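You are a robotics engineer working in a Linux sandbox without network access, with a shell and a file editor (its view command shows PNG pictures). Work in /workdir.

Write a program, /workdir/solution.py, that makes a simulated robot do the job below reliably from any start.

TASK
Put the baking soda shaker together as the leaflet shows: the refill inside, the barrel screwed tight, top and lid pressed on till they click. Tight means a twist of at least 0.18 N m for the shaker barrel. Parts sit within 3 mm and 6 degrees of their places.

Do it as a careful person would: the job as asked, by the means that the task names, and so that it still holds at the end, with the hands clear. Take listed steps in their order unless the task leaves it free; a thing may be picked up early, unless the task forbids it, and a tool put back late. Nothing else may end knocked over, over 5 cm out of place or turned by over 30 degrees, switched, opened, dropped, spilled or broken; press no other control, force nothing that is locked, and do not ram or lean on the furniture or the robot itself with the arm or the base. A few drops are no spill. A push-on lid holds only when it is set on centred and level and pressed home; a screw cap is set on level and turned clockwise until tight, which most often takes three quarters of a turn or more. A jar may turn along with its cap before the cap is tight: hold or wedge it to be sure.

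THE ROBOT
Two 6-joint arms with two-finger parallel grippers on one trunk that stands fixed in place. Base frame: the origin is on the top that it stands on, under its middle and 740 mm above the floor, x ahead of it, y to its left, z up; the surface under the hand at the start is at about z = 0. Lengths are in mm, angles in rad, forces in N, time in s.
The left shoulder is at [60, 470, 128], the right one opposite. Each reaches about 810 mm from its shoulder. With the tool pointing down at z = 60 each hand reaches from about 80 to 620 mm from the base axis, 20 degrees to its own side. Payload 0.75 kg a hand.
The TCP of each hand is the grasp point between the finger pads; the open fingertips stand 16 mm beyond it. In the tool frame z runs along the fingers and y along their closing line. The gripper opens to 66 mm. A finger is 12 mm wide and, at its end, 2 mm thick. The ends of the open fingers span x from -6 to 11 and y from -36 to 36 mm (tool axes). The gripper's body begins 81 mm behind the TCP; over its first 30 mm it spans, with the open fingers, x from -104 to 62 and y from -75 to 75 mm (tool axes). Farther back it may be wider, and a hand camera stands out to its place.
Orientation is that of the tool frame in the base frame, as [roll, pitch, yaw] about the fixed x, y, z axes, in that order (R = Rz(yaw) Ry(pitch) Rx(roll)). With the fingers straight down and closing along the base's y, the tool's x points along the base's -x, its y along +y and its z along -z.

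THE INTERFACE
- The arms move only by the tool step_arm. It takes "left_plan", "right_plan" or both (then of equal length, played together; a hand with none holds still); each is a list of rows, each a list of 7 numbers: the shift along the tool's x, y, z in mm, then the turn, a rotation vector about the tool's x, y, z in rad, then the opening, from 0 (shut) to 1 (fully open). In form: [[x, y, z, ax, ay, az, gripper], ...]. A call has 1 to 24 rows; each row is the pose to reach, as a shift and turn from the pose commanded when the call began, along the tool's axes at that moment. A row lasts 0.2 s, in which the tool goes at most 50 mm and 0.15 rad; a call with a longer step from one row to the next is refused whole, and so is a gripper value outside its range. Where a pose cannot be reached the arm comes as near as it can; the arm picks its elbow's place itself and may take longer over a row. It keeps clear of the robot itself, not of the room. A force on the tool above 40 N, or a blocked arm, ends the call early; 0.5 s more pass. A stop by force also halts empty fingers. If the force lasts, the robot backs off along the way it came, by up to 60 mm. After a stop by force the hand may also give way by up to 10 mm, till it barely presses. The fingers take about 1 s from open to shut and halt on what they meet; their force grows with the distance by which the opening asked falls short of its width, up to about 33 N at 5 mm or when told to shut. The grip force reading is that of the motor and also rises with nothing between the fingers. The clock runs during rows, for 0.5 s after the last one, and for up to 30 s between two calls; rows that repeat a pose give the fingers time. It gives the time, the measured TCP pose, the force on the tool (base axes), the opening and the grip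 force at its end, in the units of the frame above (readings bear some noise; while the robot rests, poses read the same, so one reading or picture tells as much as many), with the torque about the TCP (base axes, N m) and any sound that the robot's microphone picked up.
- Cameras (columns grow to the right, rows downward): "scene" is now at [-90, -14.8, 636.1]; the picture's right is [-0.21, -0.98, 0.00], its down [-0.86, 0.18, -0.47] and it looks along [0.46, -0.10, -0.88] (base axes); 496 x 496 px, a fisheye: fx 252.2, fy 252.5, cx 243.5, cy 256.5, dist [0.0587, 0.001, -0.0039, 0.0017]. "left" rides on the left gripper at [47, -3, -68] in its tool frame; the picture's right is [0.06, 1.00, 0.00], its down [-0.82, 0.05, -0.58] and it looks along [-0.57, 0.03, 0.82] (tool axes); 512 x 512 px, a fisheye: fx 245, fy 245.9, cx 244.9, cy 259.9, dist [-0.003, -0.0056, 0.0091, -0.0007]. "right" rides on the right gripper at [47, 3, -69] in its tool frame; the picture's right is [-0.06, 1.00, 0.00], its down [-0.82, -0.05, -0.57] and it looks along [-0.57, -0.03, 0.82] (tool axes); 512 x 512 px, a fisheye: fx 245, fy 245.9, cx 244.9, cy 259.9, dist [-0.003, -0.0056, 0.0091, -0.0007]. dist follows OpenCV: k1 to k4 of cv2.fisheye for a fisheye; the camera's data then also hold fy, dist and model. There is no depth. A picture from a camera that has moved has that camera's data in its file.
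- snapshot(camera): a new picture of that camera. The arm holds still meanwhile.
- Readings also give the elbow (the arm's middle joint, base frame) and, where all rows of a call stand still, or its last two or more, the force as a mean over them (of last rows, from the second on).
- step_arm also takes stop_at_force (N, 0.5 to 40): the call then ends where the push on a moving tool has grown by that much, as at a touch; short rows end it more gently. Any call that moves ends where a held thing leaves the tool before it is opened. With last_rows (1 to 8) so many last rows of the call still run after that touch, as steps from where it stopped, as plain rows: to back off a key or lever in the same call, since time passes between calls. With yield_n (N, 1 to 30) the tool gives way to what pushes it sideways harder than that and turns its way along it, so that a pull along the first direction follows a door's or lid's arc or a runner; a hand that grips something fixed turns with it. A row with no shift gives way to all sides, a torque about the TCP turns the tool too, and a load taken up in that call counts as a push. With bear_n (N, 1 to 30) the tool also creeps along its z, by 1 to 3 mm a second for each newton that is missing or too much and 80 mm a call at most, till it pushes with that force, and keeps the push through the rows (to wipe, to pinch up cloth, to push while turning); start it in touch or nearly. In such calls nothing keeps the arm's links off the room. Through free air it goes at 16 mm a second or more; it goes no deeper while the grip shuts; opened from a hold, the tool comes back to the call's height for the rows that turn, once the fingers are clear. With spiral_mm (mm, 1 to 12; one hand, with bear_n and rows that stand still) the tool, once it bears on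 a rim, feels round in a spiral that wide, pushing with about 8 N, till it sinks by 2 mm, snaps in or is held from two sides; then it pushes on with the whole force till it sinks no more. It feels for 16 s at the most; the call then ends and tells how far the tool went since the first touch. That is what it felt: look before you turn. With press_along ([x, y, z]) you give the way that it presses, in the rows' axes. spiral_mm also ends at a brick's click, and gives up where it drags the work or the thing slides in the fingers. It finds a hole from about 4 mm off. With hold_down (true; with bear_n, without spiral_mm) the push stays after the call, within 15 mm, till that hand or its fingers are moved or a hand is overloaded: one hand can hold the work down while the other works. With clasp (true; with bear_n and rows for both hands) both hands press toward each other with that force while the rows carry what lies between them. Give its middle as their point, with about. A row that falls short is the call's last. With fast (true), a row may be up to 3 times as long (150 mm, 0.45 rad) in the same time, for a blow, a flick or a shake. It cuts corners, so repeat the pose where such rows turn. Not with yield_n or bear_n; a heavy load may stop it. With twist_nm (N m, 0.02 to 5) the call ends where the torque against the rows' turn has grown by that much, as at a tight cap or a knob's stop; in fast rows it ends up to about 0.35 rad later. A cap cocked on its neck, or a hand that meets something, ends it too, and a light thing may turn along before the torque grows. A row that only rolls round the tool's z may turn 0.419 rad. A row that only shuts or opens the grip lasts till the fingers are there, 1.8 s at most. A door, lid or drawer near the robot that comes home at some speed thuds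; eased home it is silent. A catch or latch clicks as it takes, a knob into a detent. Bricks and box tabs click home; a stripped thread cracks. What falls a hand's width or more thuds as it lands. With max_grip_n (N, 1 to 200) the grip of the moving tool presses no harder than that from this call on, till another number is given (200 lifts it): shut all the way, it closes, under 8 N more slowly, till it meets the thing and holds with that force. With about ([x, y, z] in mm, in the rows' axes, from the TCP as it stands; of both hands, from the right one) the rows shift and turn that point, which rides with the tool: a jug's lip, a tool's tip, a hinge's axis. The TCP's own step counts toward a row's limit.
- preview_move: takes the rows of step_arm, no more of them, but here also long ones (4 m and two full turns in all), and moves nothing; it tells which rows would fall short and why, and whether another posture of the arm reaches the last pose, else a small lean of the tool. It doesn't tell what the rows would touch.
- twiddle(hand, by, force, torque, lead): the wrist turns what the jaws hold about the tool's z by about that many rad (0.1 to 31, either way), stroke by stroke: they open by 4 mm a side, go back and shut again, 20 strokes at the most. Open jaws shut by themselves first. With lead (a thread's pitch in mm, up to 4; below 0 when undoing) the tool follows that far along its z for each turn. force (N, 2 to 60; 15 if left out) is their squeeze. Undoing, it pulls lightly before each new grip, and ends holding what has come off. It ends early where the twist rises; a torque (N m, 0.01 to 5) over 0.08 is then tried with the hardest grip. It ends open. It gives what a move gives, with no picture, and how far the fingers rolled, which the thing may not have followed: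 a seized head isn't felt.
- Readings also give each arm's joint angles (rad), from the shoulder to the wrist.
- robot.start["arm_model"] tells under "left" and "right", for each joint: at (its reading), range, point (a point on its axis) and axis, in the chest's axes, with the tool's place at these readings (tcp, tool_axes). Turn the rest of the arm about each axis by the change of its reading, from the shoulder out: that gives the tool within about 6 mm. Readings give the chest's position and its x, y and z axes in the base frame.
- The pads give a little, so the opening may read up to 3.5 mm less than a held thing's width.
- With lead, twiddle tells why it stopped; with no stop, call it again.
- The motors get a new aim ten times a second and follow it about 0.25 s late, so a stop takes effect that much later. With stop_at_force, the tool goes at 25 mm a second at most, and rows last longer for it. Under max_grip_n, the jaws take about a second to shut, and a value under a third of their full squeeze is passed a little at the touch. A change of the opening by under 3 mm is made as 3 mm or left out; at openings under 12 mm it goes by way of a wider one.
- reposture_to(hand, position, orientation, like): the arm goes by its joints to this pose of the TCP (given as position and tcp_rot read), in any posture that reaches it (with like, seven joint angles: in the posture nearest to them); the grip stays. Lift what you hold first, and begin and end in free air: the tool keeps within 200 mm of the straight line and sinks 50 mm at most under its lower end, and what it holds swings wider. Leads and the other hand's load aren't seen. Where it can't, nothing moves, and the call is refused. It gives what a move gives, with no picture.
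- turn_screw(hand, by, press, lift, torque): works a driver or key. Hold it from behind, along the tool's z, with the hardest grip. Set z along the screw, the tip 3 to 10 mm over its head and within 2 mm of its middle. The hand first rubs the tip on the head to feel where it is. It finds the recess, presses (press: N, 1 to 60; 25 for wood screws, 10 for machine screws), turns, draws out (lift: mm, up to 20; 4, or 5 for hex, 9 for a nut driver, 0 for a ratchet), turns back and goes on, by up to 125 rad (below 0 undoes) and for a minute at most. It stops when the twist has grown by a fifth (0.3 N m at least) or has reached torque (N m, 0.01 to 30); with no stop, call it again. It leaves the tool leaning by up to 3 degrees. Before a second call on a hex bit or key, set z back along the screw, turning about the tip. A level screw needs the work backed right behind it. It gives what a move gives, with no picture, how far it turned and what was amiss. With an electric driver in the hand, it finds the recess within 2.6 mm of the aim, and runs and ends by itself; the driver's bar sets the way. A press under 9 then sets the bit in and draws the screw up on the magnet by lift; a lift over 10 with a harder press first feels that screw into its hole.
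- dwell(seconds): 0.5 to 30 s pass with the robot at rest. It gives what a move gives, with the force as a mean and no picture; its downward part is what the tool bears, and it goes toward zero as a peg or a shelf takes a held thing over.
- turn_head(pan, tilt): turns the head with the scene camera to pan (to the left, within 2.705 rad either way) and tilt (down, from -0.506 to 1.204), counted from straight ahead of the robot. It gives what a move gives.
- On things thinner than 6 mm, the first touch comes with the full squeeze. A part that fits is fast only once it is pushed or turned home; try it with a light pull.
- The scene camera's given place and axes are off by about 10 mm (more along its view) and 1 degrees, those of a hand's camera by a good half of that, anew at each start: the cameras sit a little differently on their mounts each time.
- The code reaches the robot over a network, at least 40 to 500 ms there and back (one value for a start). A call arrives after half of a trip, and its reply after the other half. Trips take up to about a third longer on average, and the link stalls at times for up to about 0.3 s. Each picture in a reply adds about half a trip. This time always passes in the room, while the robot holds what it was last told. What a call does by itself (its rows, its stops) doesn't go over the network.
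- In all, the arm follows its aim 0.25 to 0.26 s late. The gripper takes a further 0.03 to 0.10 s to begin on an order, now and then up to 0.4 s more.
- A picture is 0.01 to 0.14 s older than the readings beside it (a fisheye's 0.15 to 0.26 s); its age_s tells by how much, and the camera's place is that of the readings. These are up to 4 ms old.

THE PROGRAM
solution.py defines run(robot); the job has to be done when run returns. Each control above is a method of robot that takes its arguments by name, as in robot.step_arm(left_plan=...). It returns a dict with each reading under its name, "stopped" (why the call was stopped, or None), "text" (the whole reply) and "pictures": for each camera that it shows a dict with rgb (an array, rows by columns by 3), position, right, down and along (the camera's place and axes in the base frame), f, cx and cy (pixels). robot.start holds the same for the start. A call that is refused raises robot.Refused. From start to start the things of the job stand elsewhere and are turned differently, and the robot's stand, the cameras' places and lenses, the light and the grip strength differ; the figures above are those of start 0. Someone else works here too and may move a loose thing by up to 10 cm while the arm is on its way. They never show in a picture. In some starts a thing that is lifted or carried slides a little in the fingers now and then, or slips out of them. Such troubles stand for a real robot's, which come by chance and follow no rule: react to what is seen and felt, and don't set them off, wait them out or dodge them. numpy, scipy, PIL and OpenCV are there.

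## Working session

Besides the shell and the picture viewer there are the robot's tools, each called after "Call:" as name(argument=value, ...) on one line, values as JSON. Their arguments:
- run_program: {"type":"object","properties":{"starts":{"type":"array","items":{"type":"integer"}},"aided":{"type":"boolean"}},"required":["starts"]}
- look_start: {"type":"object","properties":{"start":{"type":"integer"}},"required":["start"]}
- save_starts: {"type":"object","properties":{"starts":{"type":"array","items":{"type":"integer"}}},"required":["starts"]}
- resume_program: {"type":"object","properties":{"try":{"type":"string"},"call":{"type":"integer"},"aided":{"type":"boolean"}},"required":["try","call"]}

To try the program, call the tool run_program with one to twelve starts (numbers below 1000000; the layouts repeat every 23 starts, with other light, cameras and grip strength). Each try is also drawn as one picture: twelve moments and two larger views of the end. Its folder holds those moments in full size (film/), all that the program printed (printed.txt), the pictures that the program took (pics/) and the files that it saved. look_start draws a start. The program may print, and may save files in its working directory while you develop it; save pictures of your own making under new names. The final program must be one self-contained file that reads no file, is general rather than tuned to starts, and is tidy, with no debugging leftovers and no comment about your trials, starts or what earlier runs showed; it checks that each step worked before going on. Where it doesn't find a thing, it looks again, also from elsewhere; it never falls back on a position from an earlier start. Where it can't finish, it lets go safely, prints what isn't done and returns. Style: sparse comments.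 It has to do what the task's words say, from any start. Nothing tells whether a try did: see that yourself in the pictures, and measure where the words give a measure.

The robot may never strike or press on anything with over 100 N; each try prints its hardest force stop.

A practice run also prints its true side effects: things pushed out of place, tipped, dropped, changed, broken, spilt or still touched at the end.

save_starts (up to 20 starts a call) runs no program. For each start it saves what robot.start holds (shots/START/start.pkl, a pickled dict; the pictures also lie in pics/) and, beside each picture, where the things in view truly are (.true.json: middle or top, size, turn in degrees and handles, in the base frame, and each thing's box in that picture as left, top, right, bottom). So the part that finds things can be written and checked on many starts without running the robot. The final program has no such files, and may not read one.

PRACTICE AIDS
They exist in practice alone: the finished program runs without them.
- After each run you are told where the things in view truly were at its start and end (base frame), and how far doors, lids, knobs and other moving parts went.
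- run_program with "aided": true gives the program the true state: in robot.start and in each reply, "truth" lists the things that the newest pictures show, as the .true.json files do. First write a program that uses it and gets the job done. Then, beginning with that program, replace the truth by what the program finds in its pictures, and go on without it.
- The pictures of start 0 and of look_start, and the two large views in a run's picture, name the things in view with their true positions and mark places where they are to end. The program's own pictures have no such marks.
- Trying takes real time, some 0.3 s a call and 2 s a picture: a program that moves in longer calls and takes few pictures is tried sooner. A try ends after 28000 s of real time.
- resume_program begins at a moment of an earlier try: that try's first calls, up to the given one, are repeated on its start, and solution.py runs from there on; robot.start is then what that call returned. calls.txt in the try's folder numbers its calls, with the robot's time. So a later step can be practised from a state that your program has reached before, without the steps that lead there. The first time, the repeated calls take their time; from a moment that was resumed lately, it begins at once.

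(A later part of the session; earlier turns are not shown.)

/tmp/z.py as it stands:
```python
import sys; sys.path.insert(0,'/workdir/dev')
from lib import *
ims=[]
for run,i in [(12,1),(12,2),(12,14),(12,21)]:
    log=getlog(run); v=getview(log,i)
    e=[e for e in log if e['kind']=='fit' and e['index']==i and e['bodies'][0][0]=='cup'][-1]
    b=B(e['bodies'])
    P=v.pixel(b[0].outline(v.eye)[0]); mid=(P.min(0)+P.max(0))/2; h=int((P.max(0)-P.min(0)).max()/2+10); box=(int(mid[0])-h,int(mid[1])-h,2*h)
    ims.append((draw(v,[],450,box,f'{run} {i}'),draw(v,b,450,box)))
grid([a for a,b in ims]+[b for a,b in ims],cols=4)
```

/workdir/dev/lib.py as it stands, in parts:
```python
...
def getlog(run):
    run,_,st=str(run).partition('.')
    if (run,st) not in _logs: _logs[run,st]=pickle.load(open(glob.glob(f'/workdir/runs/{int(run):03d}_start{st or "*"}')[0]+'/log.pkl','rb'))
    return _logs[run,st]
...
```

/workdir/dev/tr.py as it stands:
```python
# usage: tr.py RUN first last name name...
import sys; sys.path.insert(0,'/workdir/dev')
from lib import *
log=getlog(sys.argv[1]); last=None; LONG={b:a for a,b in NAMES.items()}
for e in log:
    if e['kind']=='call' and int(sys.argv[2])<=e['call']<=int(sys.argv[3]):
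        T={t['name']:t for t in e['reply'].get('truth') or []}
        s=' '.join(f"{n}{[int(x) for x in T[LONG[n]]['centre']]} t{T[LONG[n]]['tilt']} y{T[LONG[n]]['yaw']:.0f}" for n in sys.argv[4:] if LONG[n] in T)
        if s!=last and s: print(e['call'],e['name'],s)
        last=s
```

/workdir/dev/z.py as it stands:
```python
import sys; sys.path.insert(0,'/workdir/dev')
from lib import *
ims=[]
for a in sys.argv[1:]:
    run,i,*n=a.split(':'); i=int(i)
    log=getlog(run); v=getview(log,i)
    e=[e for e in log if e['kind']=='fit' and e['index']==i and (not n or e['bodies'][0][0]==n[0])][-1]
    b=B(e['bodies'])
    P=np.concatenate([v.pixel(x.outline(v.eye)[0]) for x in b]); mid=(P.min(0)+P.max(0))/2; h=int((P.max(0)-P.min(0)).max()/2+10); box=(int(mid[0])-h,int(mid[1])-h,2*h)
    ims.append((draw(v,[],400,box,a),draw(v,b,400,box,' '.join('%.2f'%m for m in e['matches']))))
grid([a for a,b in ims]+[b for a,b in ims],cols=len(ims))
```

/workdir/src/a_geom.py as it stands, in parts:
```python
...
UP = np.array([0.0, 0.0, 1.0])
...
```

View /tmp/a.png

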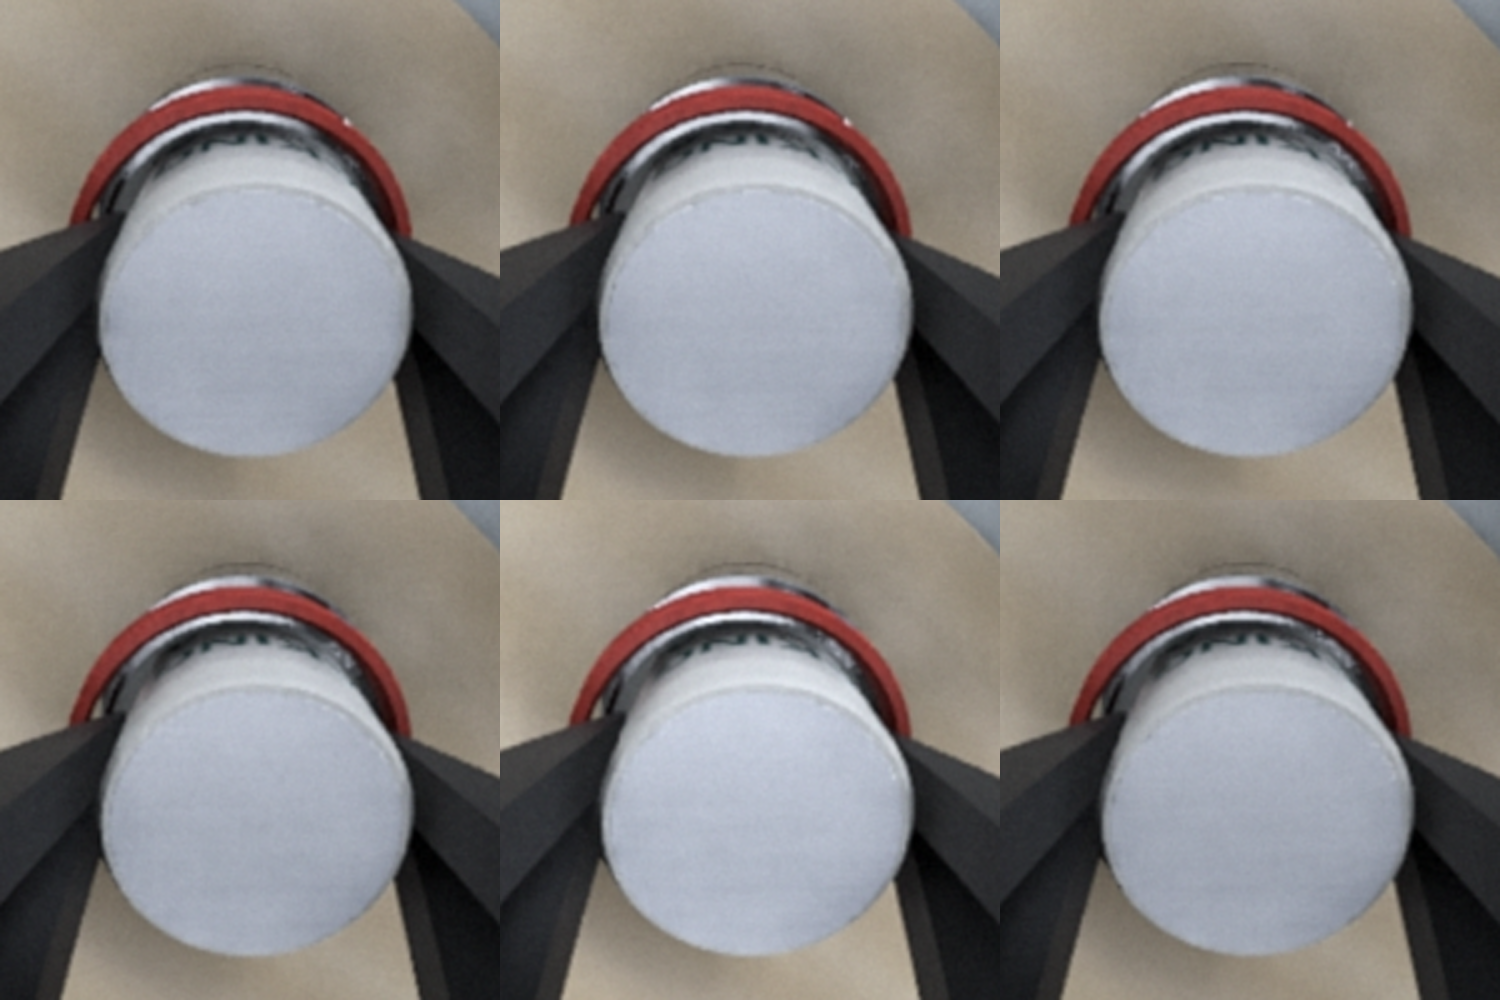

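```bash
cd /workdir; python3 dev/tr.py 24 150 166 seal;  python3 dev/tr.py 23 150 166 seal; python3 dev/z.py 24:4:seal 24:5:seal 24:7:seal 24:10:seal; python3 - <<'E'
import sys; sys.path.insert(0,'dev')
from lib import *
for e in getlog('24'):
    if e['kind']=='look': print(e['call'],np.degrees(e['R'][:2,2]),np.degrees((e['R'].T@-UP)[:2]))
E
```

```text
150 snapshot seal[306, 396, 13] t0 y-92
151 step_arm seal[307, 396, 14] t2 y-92
153 step_arm seal[308, 397, 47] t2 y-92
155 step_arm seal[310, 396, 134] t1 y-92
156 step_arm seal[289, 236, 135] t3 y-16
157 step_arm seal[267, 16, 134] t1 y84
158 step_arm seal[265, 15, 115] t1 y84
160 step_arm seal[226, -8, 110] t3 y84
161 step_arm seal[225, -6, 99] t3 y84
163 step_arm seal[222, -9, 99] t3 y84
164 snapshot seal[222, -10, 99] t3 y84
165 step_arm seal[221, -9, 90] t3 y84
150 snapshot seal[306, 396, 13] t0 y-92
151 step_arm seal[307, 395, 13] t0 y-92
153 step_arm seal[308, 397, 47] t1 y-92
155 step_arm seal[309, 397, 132] t1 y-92
156 step_arm seal[290, 236, 132] t2 y-17
157 step_arm seal[265, 15, 132] t1 y83
158 step_arm seal[265, 16, 112] t1 y83
160 step_arm seal[221, -9, 110] t2 y83
161 step_arm seal[222, -9, 101] t2 y83
163 step_arm seal[222, -9, 100] t2 y82
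165 step_arm seal[222, -9, 99] t2 y83
142 [ 0.7 -0.2] [-0.5 -0.6]
144 [1.3 0.9] [-1.6 -0.1]
148 [1.  0.7] [-1.2 -0.1]
150 [0.9 1. ] [-1.3  0.3]
154 [1.3 0.9] [-1.6 -0. ]
159 [-1.9  0. ] [-1.6 -1. ]
162 [-4.7 -1.5] [-4.8 -1.2]
164 [-4.6 -1.9] [-4.9 -0.8]
166 [-4.5 -2.1] [-4.9 -0.6]
168 [-4.9 -1. ] [-4.7 -1.8]
170 [-5.5 -1.9] [-5.6 -1.3]
172 [-5.4 -2.4] [-5.8 -0.8]
181 [0.3 0.4] [-0.3 -0.4]
```

View /tmp/a.png

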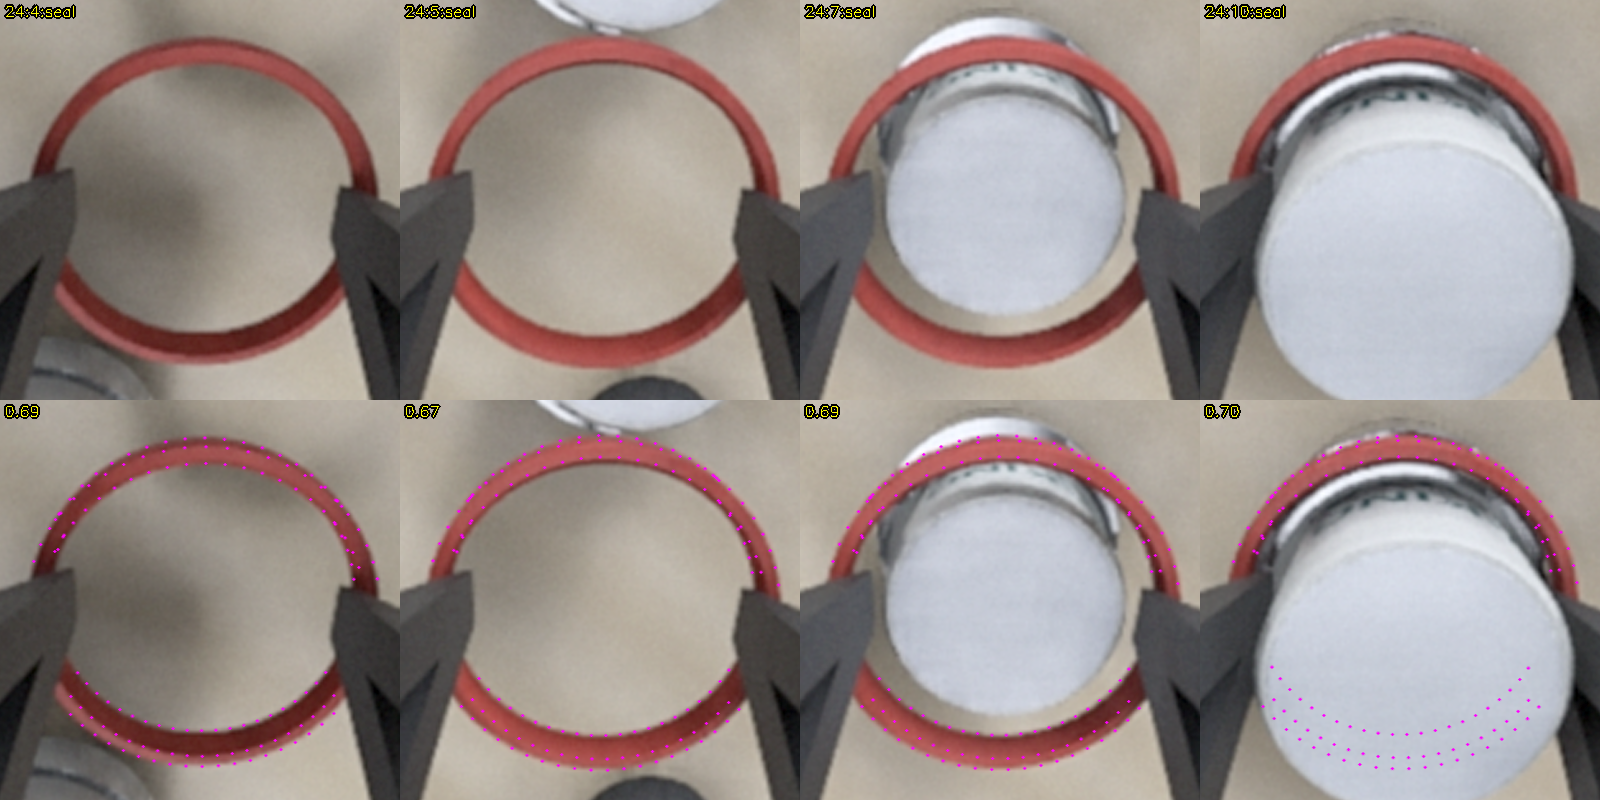

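```bash
cd /workdir; ls; wc -l src/*.py dev/*.py
```

```text
dev
pics
runs
shots
solution.py
src
start0
   164 src/a_geom.py
   219 src/b_view.py
   258 src/c_arm.py
   465 src/e_job.py
    37 dev/base0.py
    14 dev/build.py
    26 dev/calfing.py
    71 dev/calfing2.py
    71 dev/calprof.py
    70 dev/dbg.py
    22 dev/e1.py
    16 dev/e2.py
    28 dev/e3.py
    26 dev/e4.py
    15 dev/e5.py
    35 dev/e6.py
    23 dev/e7.py
    12 dev/e8.py
    32 dev/fric.py
    28 dev/kin.py
    42 dev/lib.py
    14 dev/mont.py
     7 dev/mv.py
    35 dev/offs.py
   232 dev/proto.py
    13 dev/show.py
    10 dev/tr.py
    10 dev/truth.py
   146 dev/vis0.py
    11 dev/z.py
  2152 total
```

```bash
cd /workdir; cat src/a_geom.py src/b_view.py
```

```text
"""Assembles the baking soda shaker: cup, refill, seal, barrel, band, sieve, top, lid."""
from dataclasses import dataclass
from functools import cache

import cv2
import numpy as np
from scipy.optimize import least_squares, linear_sum_assignment
from scipy.spatial.transform import Rotation

UP = np.array([0.0, 0.0, 1.0])
BOARD_SIZE = np.array([410.0, 800.0])
BOARD_TOP = 9.0
TIP = 16.0
OPEN = 66.0


def rot(w):
    return Rotation.from_rotvec(w).as_matrix()


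def rotvec(R):
    return Rotation.from_matrix(R).as_rotvec()


def norm(v):
    return np.linalg.norm(v, axis=-1)


def unit(v):
    return v / (np.linalg.norm(v, axis=-1, keepdims=True) + 1e-12)


def across(v, axis):
    return v - (v @ axis)[..., None] * axis


def angle(a, b):
    return np.degrees(np.arctan2(norm(np.cross(a, b)), a @ b))


def swing(a, b):
    return rot(unit(np.cross(a, b)) * np.radians(angle(a, b)))


def downward(yaw):
    return rot(UP * yaw) @ np.diag([-1.0, 1.0, -1.0])


@dataclass(frozen=True)
class Shape:
    """A round part: tubes (inner radius, outer radius, z from, z to) and visible rings (radius, z, weight)."""
    tubes: tuple
    rings: tuple
    seat: float

    @property
    def height(self):
        return max(t[3] for t in self.tubes)

    @property
    def radius(self):
        return max(t[1] for t in self.tubes)


SHAPES = {
    'cup': Shape(((0, 29.4, 0, 4), (23.5, 29.4, 4, 39.7), (23.5, 25.3, 39.7, 57.8)),
                 ((29.9, 0, 0.7), (29.9, 4.6, 0.5), (29.3, 39.7, 1), (25.4, 39.9, 0.6), (25.3, 57.8, 0.6), (23.5, 57.8, 1.3)), 0.0),
    'refill': Shape(((0, 21.3, 0, 81.4),), ((21.3, 1.5, 0.6), (21.3, 81.4, 1)), 5.0),
    'seal': Shape(((26.9, 29.4, 0, 8),), ((29.4, 0, 1), (29.4, 8, 1), (26.9, 0, 0.8), (26.9, 8, 0.8)), 40.0),
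    'barrel': Shape(((26.4, 29.6, 0, 12.7), (23.3, 26.3, 12.7, 58)),
                    ((29.6, 0, 0.8), (29.6, 12.7, 0.6), (26.5, 12.9, 0.7), (26.3, 58, 1), (23.3, 58, 1), (23.3, 12.7, 0.6), (26.4, 0, 0.8)), 48.0),
    'band': Shape(((28, 29.9, 0, 28),), ((29.9, 0, 1), (29.9, 28, 1), (28, 0, 1), (28, 28, 0.6)), 60.7),
    'sieve': Shape(((0, 20.7, 0, 7.4), (0, 26.5, 7.4, 15)), ((20.7, 0, 0.4), (26.5, 7.4, 0.5), (26.5, 15, 1), (18.9, 15, 0.7)), 98.6),
    'top': Shape(((0, 29.7, 0, 22.3), (0, 20.8, 22.3, 31)), ((29.7, 0, 0.8), (29.7, 22.3, 1), (20.8, 31, 0.6), (21, 22.5, 0.4)), 93.0),
    'lid': Shape(((0, 24.7, 0, 11.8),), ((24.7, 0, 0.7), (24.7, 11.8, 1)), 116.0),
}
ORDER = list(SHAPES)


@dataclass(frozen=True)
class Body:
    """A part, placed by the middle of its foot and its axis."""
    name: str
    foot: np.ndarray
    axis: np.ndarray

    @property
    def shape(self):
        return SHAPES[self.name]

    @property
    def middle(self):
        return self.at(self.shape.height / 2)

    @property
    def top(self):
        return self.at(self.shape.height)

    def at(self, z):
        return self.foot + z * self.axis

    def moved(self, shift, R=np.eye(3), about=np.zeros(3)):
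        return Body(self.name, about + R @ (self.foot - about) + shift, R @ self.axis)

    def hides(self, points, eye, grow=-0.15):
        P, D = points - self.foot, eye - points
        z, dz = P @ self.axis, D @ self.axis + 1e-9
        P, D = across(P, self.axis), across(D, self.axis)
        a, b, c = (D * D).sum(-1) + 1e-12, (P * D).sum(-1), (P * P).sum(-1)
        hidden = np.zeros(z.shape, bool)
        for inner, outer, z0, z1 in self.shape.tubes:
            t0, t1 = (z0 - grow - z) / dz, (z1 + grow - z) / dz
            lo, hi = np.maximum(np.minimum(t0, t1), 0), np.minimum(np.maximum(t0, t1), 1)
            near, first, last = (a * t * t + 2 * b * t + c for t in (np.clip(-b / a, lo, hi), lo, hi))
            hidden |= (hi > lo) & (near < (outer + grow) ** 2) & (np.maximum(first, last) > (inner - grow) ** 2 * (inner > 0))
        return hidden

    def outline(self, eye, count=90):
        """Points, tangents and weights of the edges that can be seen from eye."""
        side = across(eye - self.foot, self.axis) + 1e-6
        u, far = unit(side), norm(side)
        v = np.cross(self.axis, u)
        t = (np.arange(count) + 0.5)[:, None] * 2 * np.pi / count
        radial, tangent = np.cos(t) * u + np.sin(t) * v, np.cos(t) * v - np.sin(t) * u
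        rows = [(self.at(z) + r * radial, tangent, np.full(count, w)) for r, z, w in self.shape.rings]
        for _, r, z0, z1 in self.shape.tubes:
            if far > 1.02 * r and z1 - z0 > 5.5:
                zs = np.arange(z0 + 1.5, z1 - 1, 180 / count)[:, None]
                weight = np.full(len(zs), np.clip(1.5 * far / norm(eye - self.middle), 0.3, 1))
                for sign in (1, -1):
                    rim = r * (u * r / far + sign * v * np.sqrt(1 - (r / far) ** 2))
                    rows.append((self.at(zs) + rim, np.tile(sign * self.axis, (len(zs), 1)), weight))
        points, tangents, weights = (np.concatenate(column) for column in zip(*rows))
        seen = ~self.hides(points, eye)
        return points[seen], tangents[seen], weights[seen]

    def distance(self, points):
        P = points - self.middle
        side = norm(across(P, self.axis)) - self.shape.radius
        height = abs(P @ self.axis) - self.shape.height / 2
        return np.hypot(np.maximum(side, 0), np.maximum(height, 0)) + np.minimum(np.maximum(side, height), 0)

    def hull(self):
        u = unit(np.cross(self.axis, [0.6, 0.7, 0.3]))
        t = np.arange(12)[:, None] * np.pi / 6
        ring = self.shape.radius * (np.cos(t) * u + np.sin(t) * np.cross(self.axis, u))
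        return np.concatenate([ring + self.foot, ring + self.middle, ring + self.top])


@dataclass(frozen=True)
class Board:
    middle: np.ndarray
    yaw: float

    def margins(self, point):
        local = (point[..., :2] - self.middle) @ rot(UP * self.yaw)[:2, :2]
        return BOARD_SIZE / 2 - abs(local), np.sign(local)

    def inside(self, point):
        return self.margins(point)[0].min(-1)

    def outward(self, point):
        margins, signs = self.margins(point)
        return rot(UP * self.yaw)[:, margins.argmin()] * signs[margins.argmin()]


class View:
    """A fisheye picture with its camera's pose."""

    def __init__(self, picture):
        self.rgb = picture['rgb']
        self.focal = np.array([picture['f'], picture['fy']])
        self.centre = np.array([picture['cx'], picture['cy']])
        self.dist = np.array(picture['dist'])
        self.eye = np.array(picture['position'], float)
        self.R = rot(rotvec(np.array([picture['right'], picture['down'], picture['along']]).T))
        self.image = cv2.GaussianBlur(self.rgb.astype(np.float32), (0, 0), 0.7)
        self.floor = 0.15 * np.percentile(self.image, 70)
        dark = cv2.GaussianBlur(self.image.max(2), (0, 0), 1.5) < 9
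        rows, columns = np.indices(dark.shape)
        dark &= np.hypot(columns - self.centre[0], rows - self.centre[1]) > 235
        self.blind = cv2.dilate(dark.astype(np.uint8), np.ones((13, 13), np.uint8))
        self.blind[[0, 1, 2, -3, -2, -1]] = self.blind[:, [0, 1, 2, -3, -2, -1]] = 1
        self.fingers = None
        self.maps = None

    def stretch(self, theta):
        return 1 + np.polyval([*self.dist[::-1], 0], theta * theta)

    def pixel(self, points):
        X = (points - self.eye) @ self.R
        r = np.hypot(X[..., 0], X[..., 1]) + 1e-9
        theta = np.arctan2(r, X[..., 2])
        return self.centre + self.focal * X[..., :2] * (theta * self.stretch(theta) / r)[..., None]

    def ray(self, pixels):
        m = (np.asarray(pixels, float) - self.centre) / self.focal
        r = norm(m) + 1e-9
        theta = r
        for _ in range(8):
            theta = r / self.stretch(theta)
        return np.concatenate([m * (np.sin(theta) / r)[..., None], np.cos(theta)[..., None]], -1) @ self.R.T

    def sample(self, pixels, image=None):
        image = self.image if image is None else image
        flat = pixels.reshape(-1, 2).astype(np.float32)
        grid = np.concatenate([flat, np.zeros((1024 - len(flat) % 1024, 2), np.float32)]).reshape(-1, 1024, 2)
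        values = cv2.remap(image, grid, None, cv2.INTER_LINEAR, borderMode=cv2.BORDER_REPLICATE)
        return values.reshape((-1,) + image.shape[2:])[:len(flat)].reshape(pixels.shape[:-1] + image.shape[2:])

    def sees(self, points):
        pixels = self.pixel(points)
        seen = self.sample(pixels, self.blind) == 0
        if self.fingers:
            mask, tcp, closing, width = self.fingers
            seen &= (self.sample(pixels, mask) == 0) | (abs((points - tcp) @ closing) < width / 2 - 1.5)
        return seen

    def normals(self, points, tangents):
        pixels = self.pixel(points)
        t = unit(self.pixel(points + 0.05 * tangents) - pixels)
        return pixels, t[:, ::-1] * [1, -1]

    def slopes(self, points, normals):
        """Pixels along the normals for each mm that the points move."""
        here = self.pixel(points)
        return np.stack([((self.pixel(points + 0.01 * e) - here) * normals).sum(1) / 0.01 for e in np.eye(3)], 1)

    def nearest_edges(self, pixels, normals, reach, image=None):
        """Offset and contrast of the likeliest smooth edge along each normal; a grey image must brighten along it."""
        offsets = np.arange(-int(2 * reach + 2), int(2 * reach + 2) + 0.1, 0.5)
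        steps = np.r_[offsets[0] - 0.5, offsets, offsets[-1] + 0.5]
        line = pixels[:, None] + steps[:, None] * normals[:, None]
        along = 1.5 * (normals[:, ::-1] * [1, -1])[:, None]
        strip = self.sample(np.stack([line - along, line, line + along]), image).mean(0)
        change, level = strip[:, 2:] - strip[:, :-2], strip[:, 1:-1]
        i = np.arange(len(pixels))
        if image is None:
            linked = (norm(np.diff(pixels, axis=0)) < 12) & ((normals[1:] * normals[:-1]).sum(1) > 0.9)
            trio = change[np.stack([i - np.r_[False, linked], i, i + np.r_[linked, False]])]
            mean = trio.mean(0)
            change, level = norm(mean) - 0.8 * norm(trio - mean).mean(0), level.mean(-1)
        change = np.maximum(change, 0)
        contrast = change / (level + self.floor)
        peak = (change[:, 1:-1] >= change[:, :-2]) & (change[:, 1:-1] > change[:, 2:])
        merit = peak * np.sqrt(np.minimum(contrast[:, 1:-1], 0.25)) * np.exp(-0.5 * (offsets[1:-1] / reach) ** 2)
        k = merit.argmax(1) + 1
        a, b, c = change[i, k - 1], change[i, k], change[i, k + 1]
        found = merit.max(1) > 0
        return found * (offsets[k] + 0.25 * (a - c) / np.minimum(a - 2 * b + c, -1e-6)), found * contrast[i, k]

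    def edge_sums(self, pixels, normals, weights, reach):
        """Mean contrast across an outline for each shift of it by up to reach pixels."""
        if self.maps is None:
            gx, gy = (cv2.Sobel(self.image, cv2.CV_32F, i, 1 - i, scale=1 / 8) for i in (1, 0))
            level = cv2.GaussianBlur(self.image.mean(2), (0, 0), 1.5) + self.floor
            xx, xy, yy = ((a * b).sum(2) / level ** 2 for a, b in ((gx, gx), (gx, gy), (gy, gy)))
            maps = []
            for t in np.arange(8) * np.pi / 8:
                c, s = float(np.cos(t)), float(np.sin(t))
                contrast = np.sqrt(np.clip(xx * c * c + 2 * xy * c * s + yy * s * s, 0, 0.01))
                maps.append(cv2.GaussianBlur(contrast * (1 - self.blind), (0, 0), 0.9))
            self.maps = np.pad(maps - 0.7 * np.roll(maps, 4, 0), ((0, 0), (150, 150), (150, 150)))
        turns = np.round(np.arctan2(normals[:, 1], normals[:, 0]) * 8 / np.pi).astype(int) % 8
        total = np.zeros((2 * reach + 1,) * 2, np.float32)
        for k, (x, y), w in zip(turns, np.round(pixels).astype(int) + 150, weights.tolist()):
            total += w * self.maps[k, y - reach:y + reach + 1, x - reach:x + reach + 1]
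        return total / (weights.sum() + 5)


def visible_edges(view, body, others, count=90):
    points, tangents, weights = body.outline(view.eye, count)
    seen = view.sees(points)
    for other in others:
        if other is not body:
            seen &= ~other.hides(points, view.eye, 0.1)
    return points[seen], tangents[seen], weights[seen]


def spread(bodies, shift, tilt, own=None, R=np.eye(3), pivot=None):
    """Covariance of the bodies' poses: a shared shift (mm) and tilt (degrees) along R, and each one's own (side, height, tilt)."""
    pivot = bodies[-1].top if pivot is None else pivot
    link = np.zeros((6 * len(bodies), 6))
    private = np.zeros((6 * len(bodies),) * 2)
    for i, body in enumerate(bodies):
        link[6 * i:6 * i + 6] = np.eye(6)
        link[6 * i:6 * i + 3, 3:] = np.cross(np.eye(3), body.middle - pivot).T
        side, height, lean = own[i] if own else (0.01, 0.01, 0.01)
        axial = np.outer(body.axis, body.axis)
        private[6 * i:6 * i + 3, 6 * i:6 * i + 3] = side ** 2 * (np.eye(3) - axial) + height ** 2 * axial
        private[6 * i + 3:6 * i + 6, 6 * i + 3:6 * i + 6] = np.radians(lean) ** 2 * np.eye(3)
    root = link @ np.kron(np.eye(2), R) * np.r_[np.broadcast_to(shift, 3), np.radians(np.broadcast_to(tilt, 3))]
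    return root @ root.T + private


COARSE = (2.5, 2, 1.5, 1.2, 1, 0.8, 0.8)
FINE = (1.5, 1.5, 1.2, 1, 0.8, 0.8)


@dataclass
class Fit:
    bodies: list
    matches: list
    merit: float
    misfit: float

    @property
    def body(self):
        return self.bodies[-1]


def shares(pixels, normals):
    """Less than one where outlines run over the same edge in the picture."""
    apart = pixels[:, None] - pixels
    aside = (apart * normals[:, None]).sum(-1)
    near = np.exp(-(apart * apart).sum(-1) / 50) * (abs(aside) < 1.3) * (abs(normals @ normals.T) > 0.9)
    i = np.arange(len(pixels))
    return (near * (abs(i[:, None] - i) < 7)).sum(1) / near.sum(1)


def refine(view, bodies, expected, cov, screens=(), reaches=COARSE):
    """Fits the bodies' edges to the picture, held near the expected poses."""
    stiffness = np.linalg.inv(cov)
    for reach in reaches:
        edges = [visible_edges(view, body, [*bodies, *screens]) for body in bodies]
        points, tangents, weights = (np.concatenate(column) for column in zip(*edges))
        if len(points) < 10:
            return Fit(expected, [0.0] * len(bodies), -np.inf, 0.0)
        owner = np.repeat(np.arange(len(bodies)), [len(edge[0]) for edge in edges])
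        pixels, normals = view.normals(points, tangents)
        offsets, contrast = view.nearest_edges(pixels, normals, reach)
        strength = weights * np.clip((contrast - 0.006) / 0.035, 0, 1)
        slopes = view.slopes(points, normals)
        J = np.zeros((len(points), len(bodies), 6))
        middles = np.array([body.middle for body in bodies])[owner]
        J[np.arange(len(points)), owner] = np.hstack([slopes, np.cross(points - middles, slopes)])
        J = J.reshape(len(points), -1)
        JW = J.T * (2 * strength / reach ** 2 / (1 + (2 * offsets / reach) ** 2))
        off = np.concatenate([[*(b.middle - e.middle), *np.cross(e.axis, b.axis)] for b, e in zip(bodies, expected)])
        step = np.linalg.solve(JW @ J + stiffness, JW @ offsets - stiffness @ off)
        bodies = [b.moved(x[:3], rot(x[3:]), b.middle) for b, x in zip(bodies, step.reshape(-1, 6))]
    share = shares(pixels, normals)
    hits = np.bincount(owner, share * strength * np.exp(-0.5 * (offsets / 0.6) ** 2), len(bodies))
    totals = np.bincount(owner, share * weights, len(bodies))
    misfit = off @ stiffness @ off
    return Fit(bodies, list(hits / (totals + 5)), hits.sum() - 0.2 * totals.sum() - 0.7 * misfit, misfit)


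def locate(view, expected, shift, tilt, screens=(), keep=4, **priors):
    """Searches for bodies that lie within about twice shift (mm) and tilt (degrees) of the expected poses."""
    cov = spread(expected, shift, tilt, **priors)
    shift, tilt = np.max(shift), np.max(tilt)
    pivot = expected[-1].top
    sight, far = unit(pivot - view.eye), norm(pivot - view.eye)
    reach = int(np.clip(2.2 * shift * view.focal[0] / far, 3, 110))
    u = unit(np.cross(expected[-1].axis, sight))
    v = np.cross(expected[-1].axis, u)
    leans = [np.zeros(3)]
    for ring in np.arange(3.0, min(1.6 * tilt, 10) + 0.1, 3.0):
        turns = np.linspace(0, 2 * np.pi, 6, endpoint=False) + ring
        leans += [np.radians(ring) * (np.cos(t) * u + np.sin(t) * v) for t in turns]
    steps = int(min(2 * shift, 24) / (0.022 * far))
    shifts = np.arange(-reach, reach + 1) * far / view.focal[0] / shift
    penalty = 0.0006 * (shifts[:, None] ** 2 + shifts ** 2)
    guesses = []
    for lean in leans:
        for depth in np.arange(-steps, steps + 1) * 0.022 * far:
            bodies = [b.moved(depth * sight, rot(lean), pivot) for b in expected]
            edges = [visible_edges(view, b, [*bodies, *screens], 48) for b in bodies]
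            points, tangents, weights = (np.concatenate(column) for column in zip(*edges))
            if len(points) > 10:
                sums = view.edge_sums(*view.normals(points, tangents), weights, reach) - penalty
                row, column = np.unravel_index(sums.argmax(), sums.shape)
                turn = swing(sight, view.ray(view.pixel(pivot) + [column - reach, row - reach]))
                guesses.append((sums.max(), [b.moved(0, turn, view.eye) for b in bodies]))
    guesses.sort(key=lambda guess: -guess[0])
    starts = [expected] + [bodies for _, bodies in guesses[:keep]]
    best = max((refine(view, bodies, expected, cov, screens) for bodies in starts), key=lambda fit: fit.merit)
    for lean in np.radians([3.0, 1.5] if tilt < 2.5 else [6.0, 3.0, 1.5]):
        starts = [[b.moved(0, rot(lean * way), best.body.top) for b in best.bodies] for way in (u, -u, v, -v)]
        best = max([best] + [refine(view, bodies, expected, cov, screens, FINE) for bodies in starts], key=lambda fit: fit.merit)
    TRACE('fit', view=view, bodies=best.bodies, matches=best.matches, expected=expected, screens=list(screens), shift=shift, tilt=tilt, cov=cov)  #dbg
    return best
```

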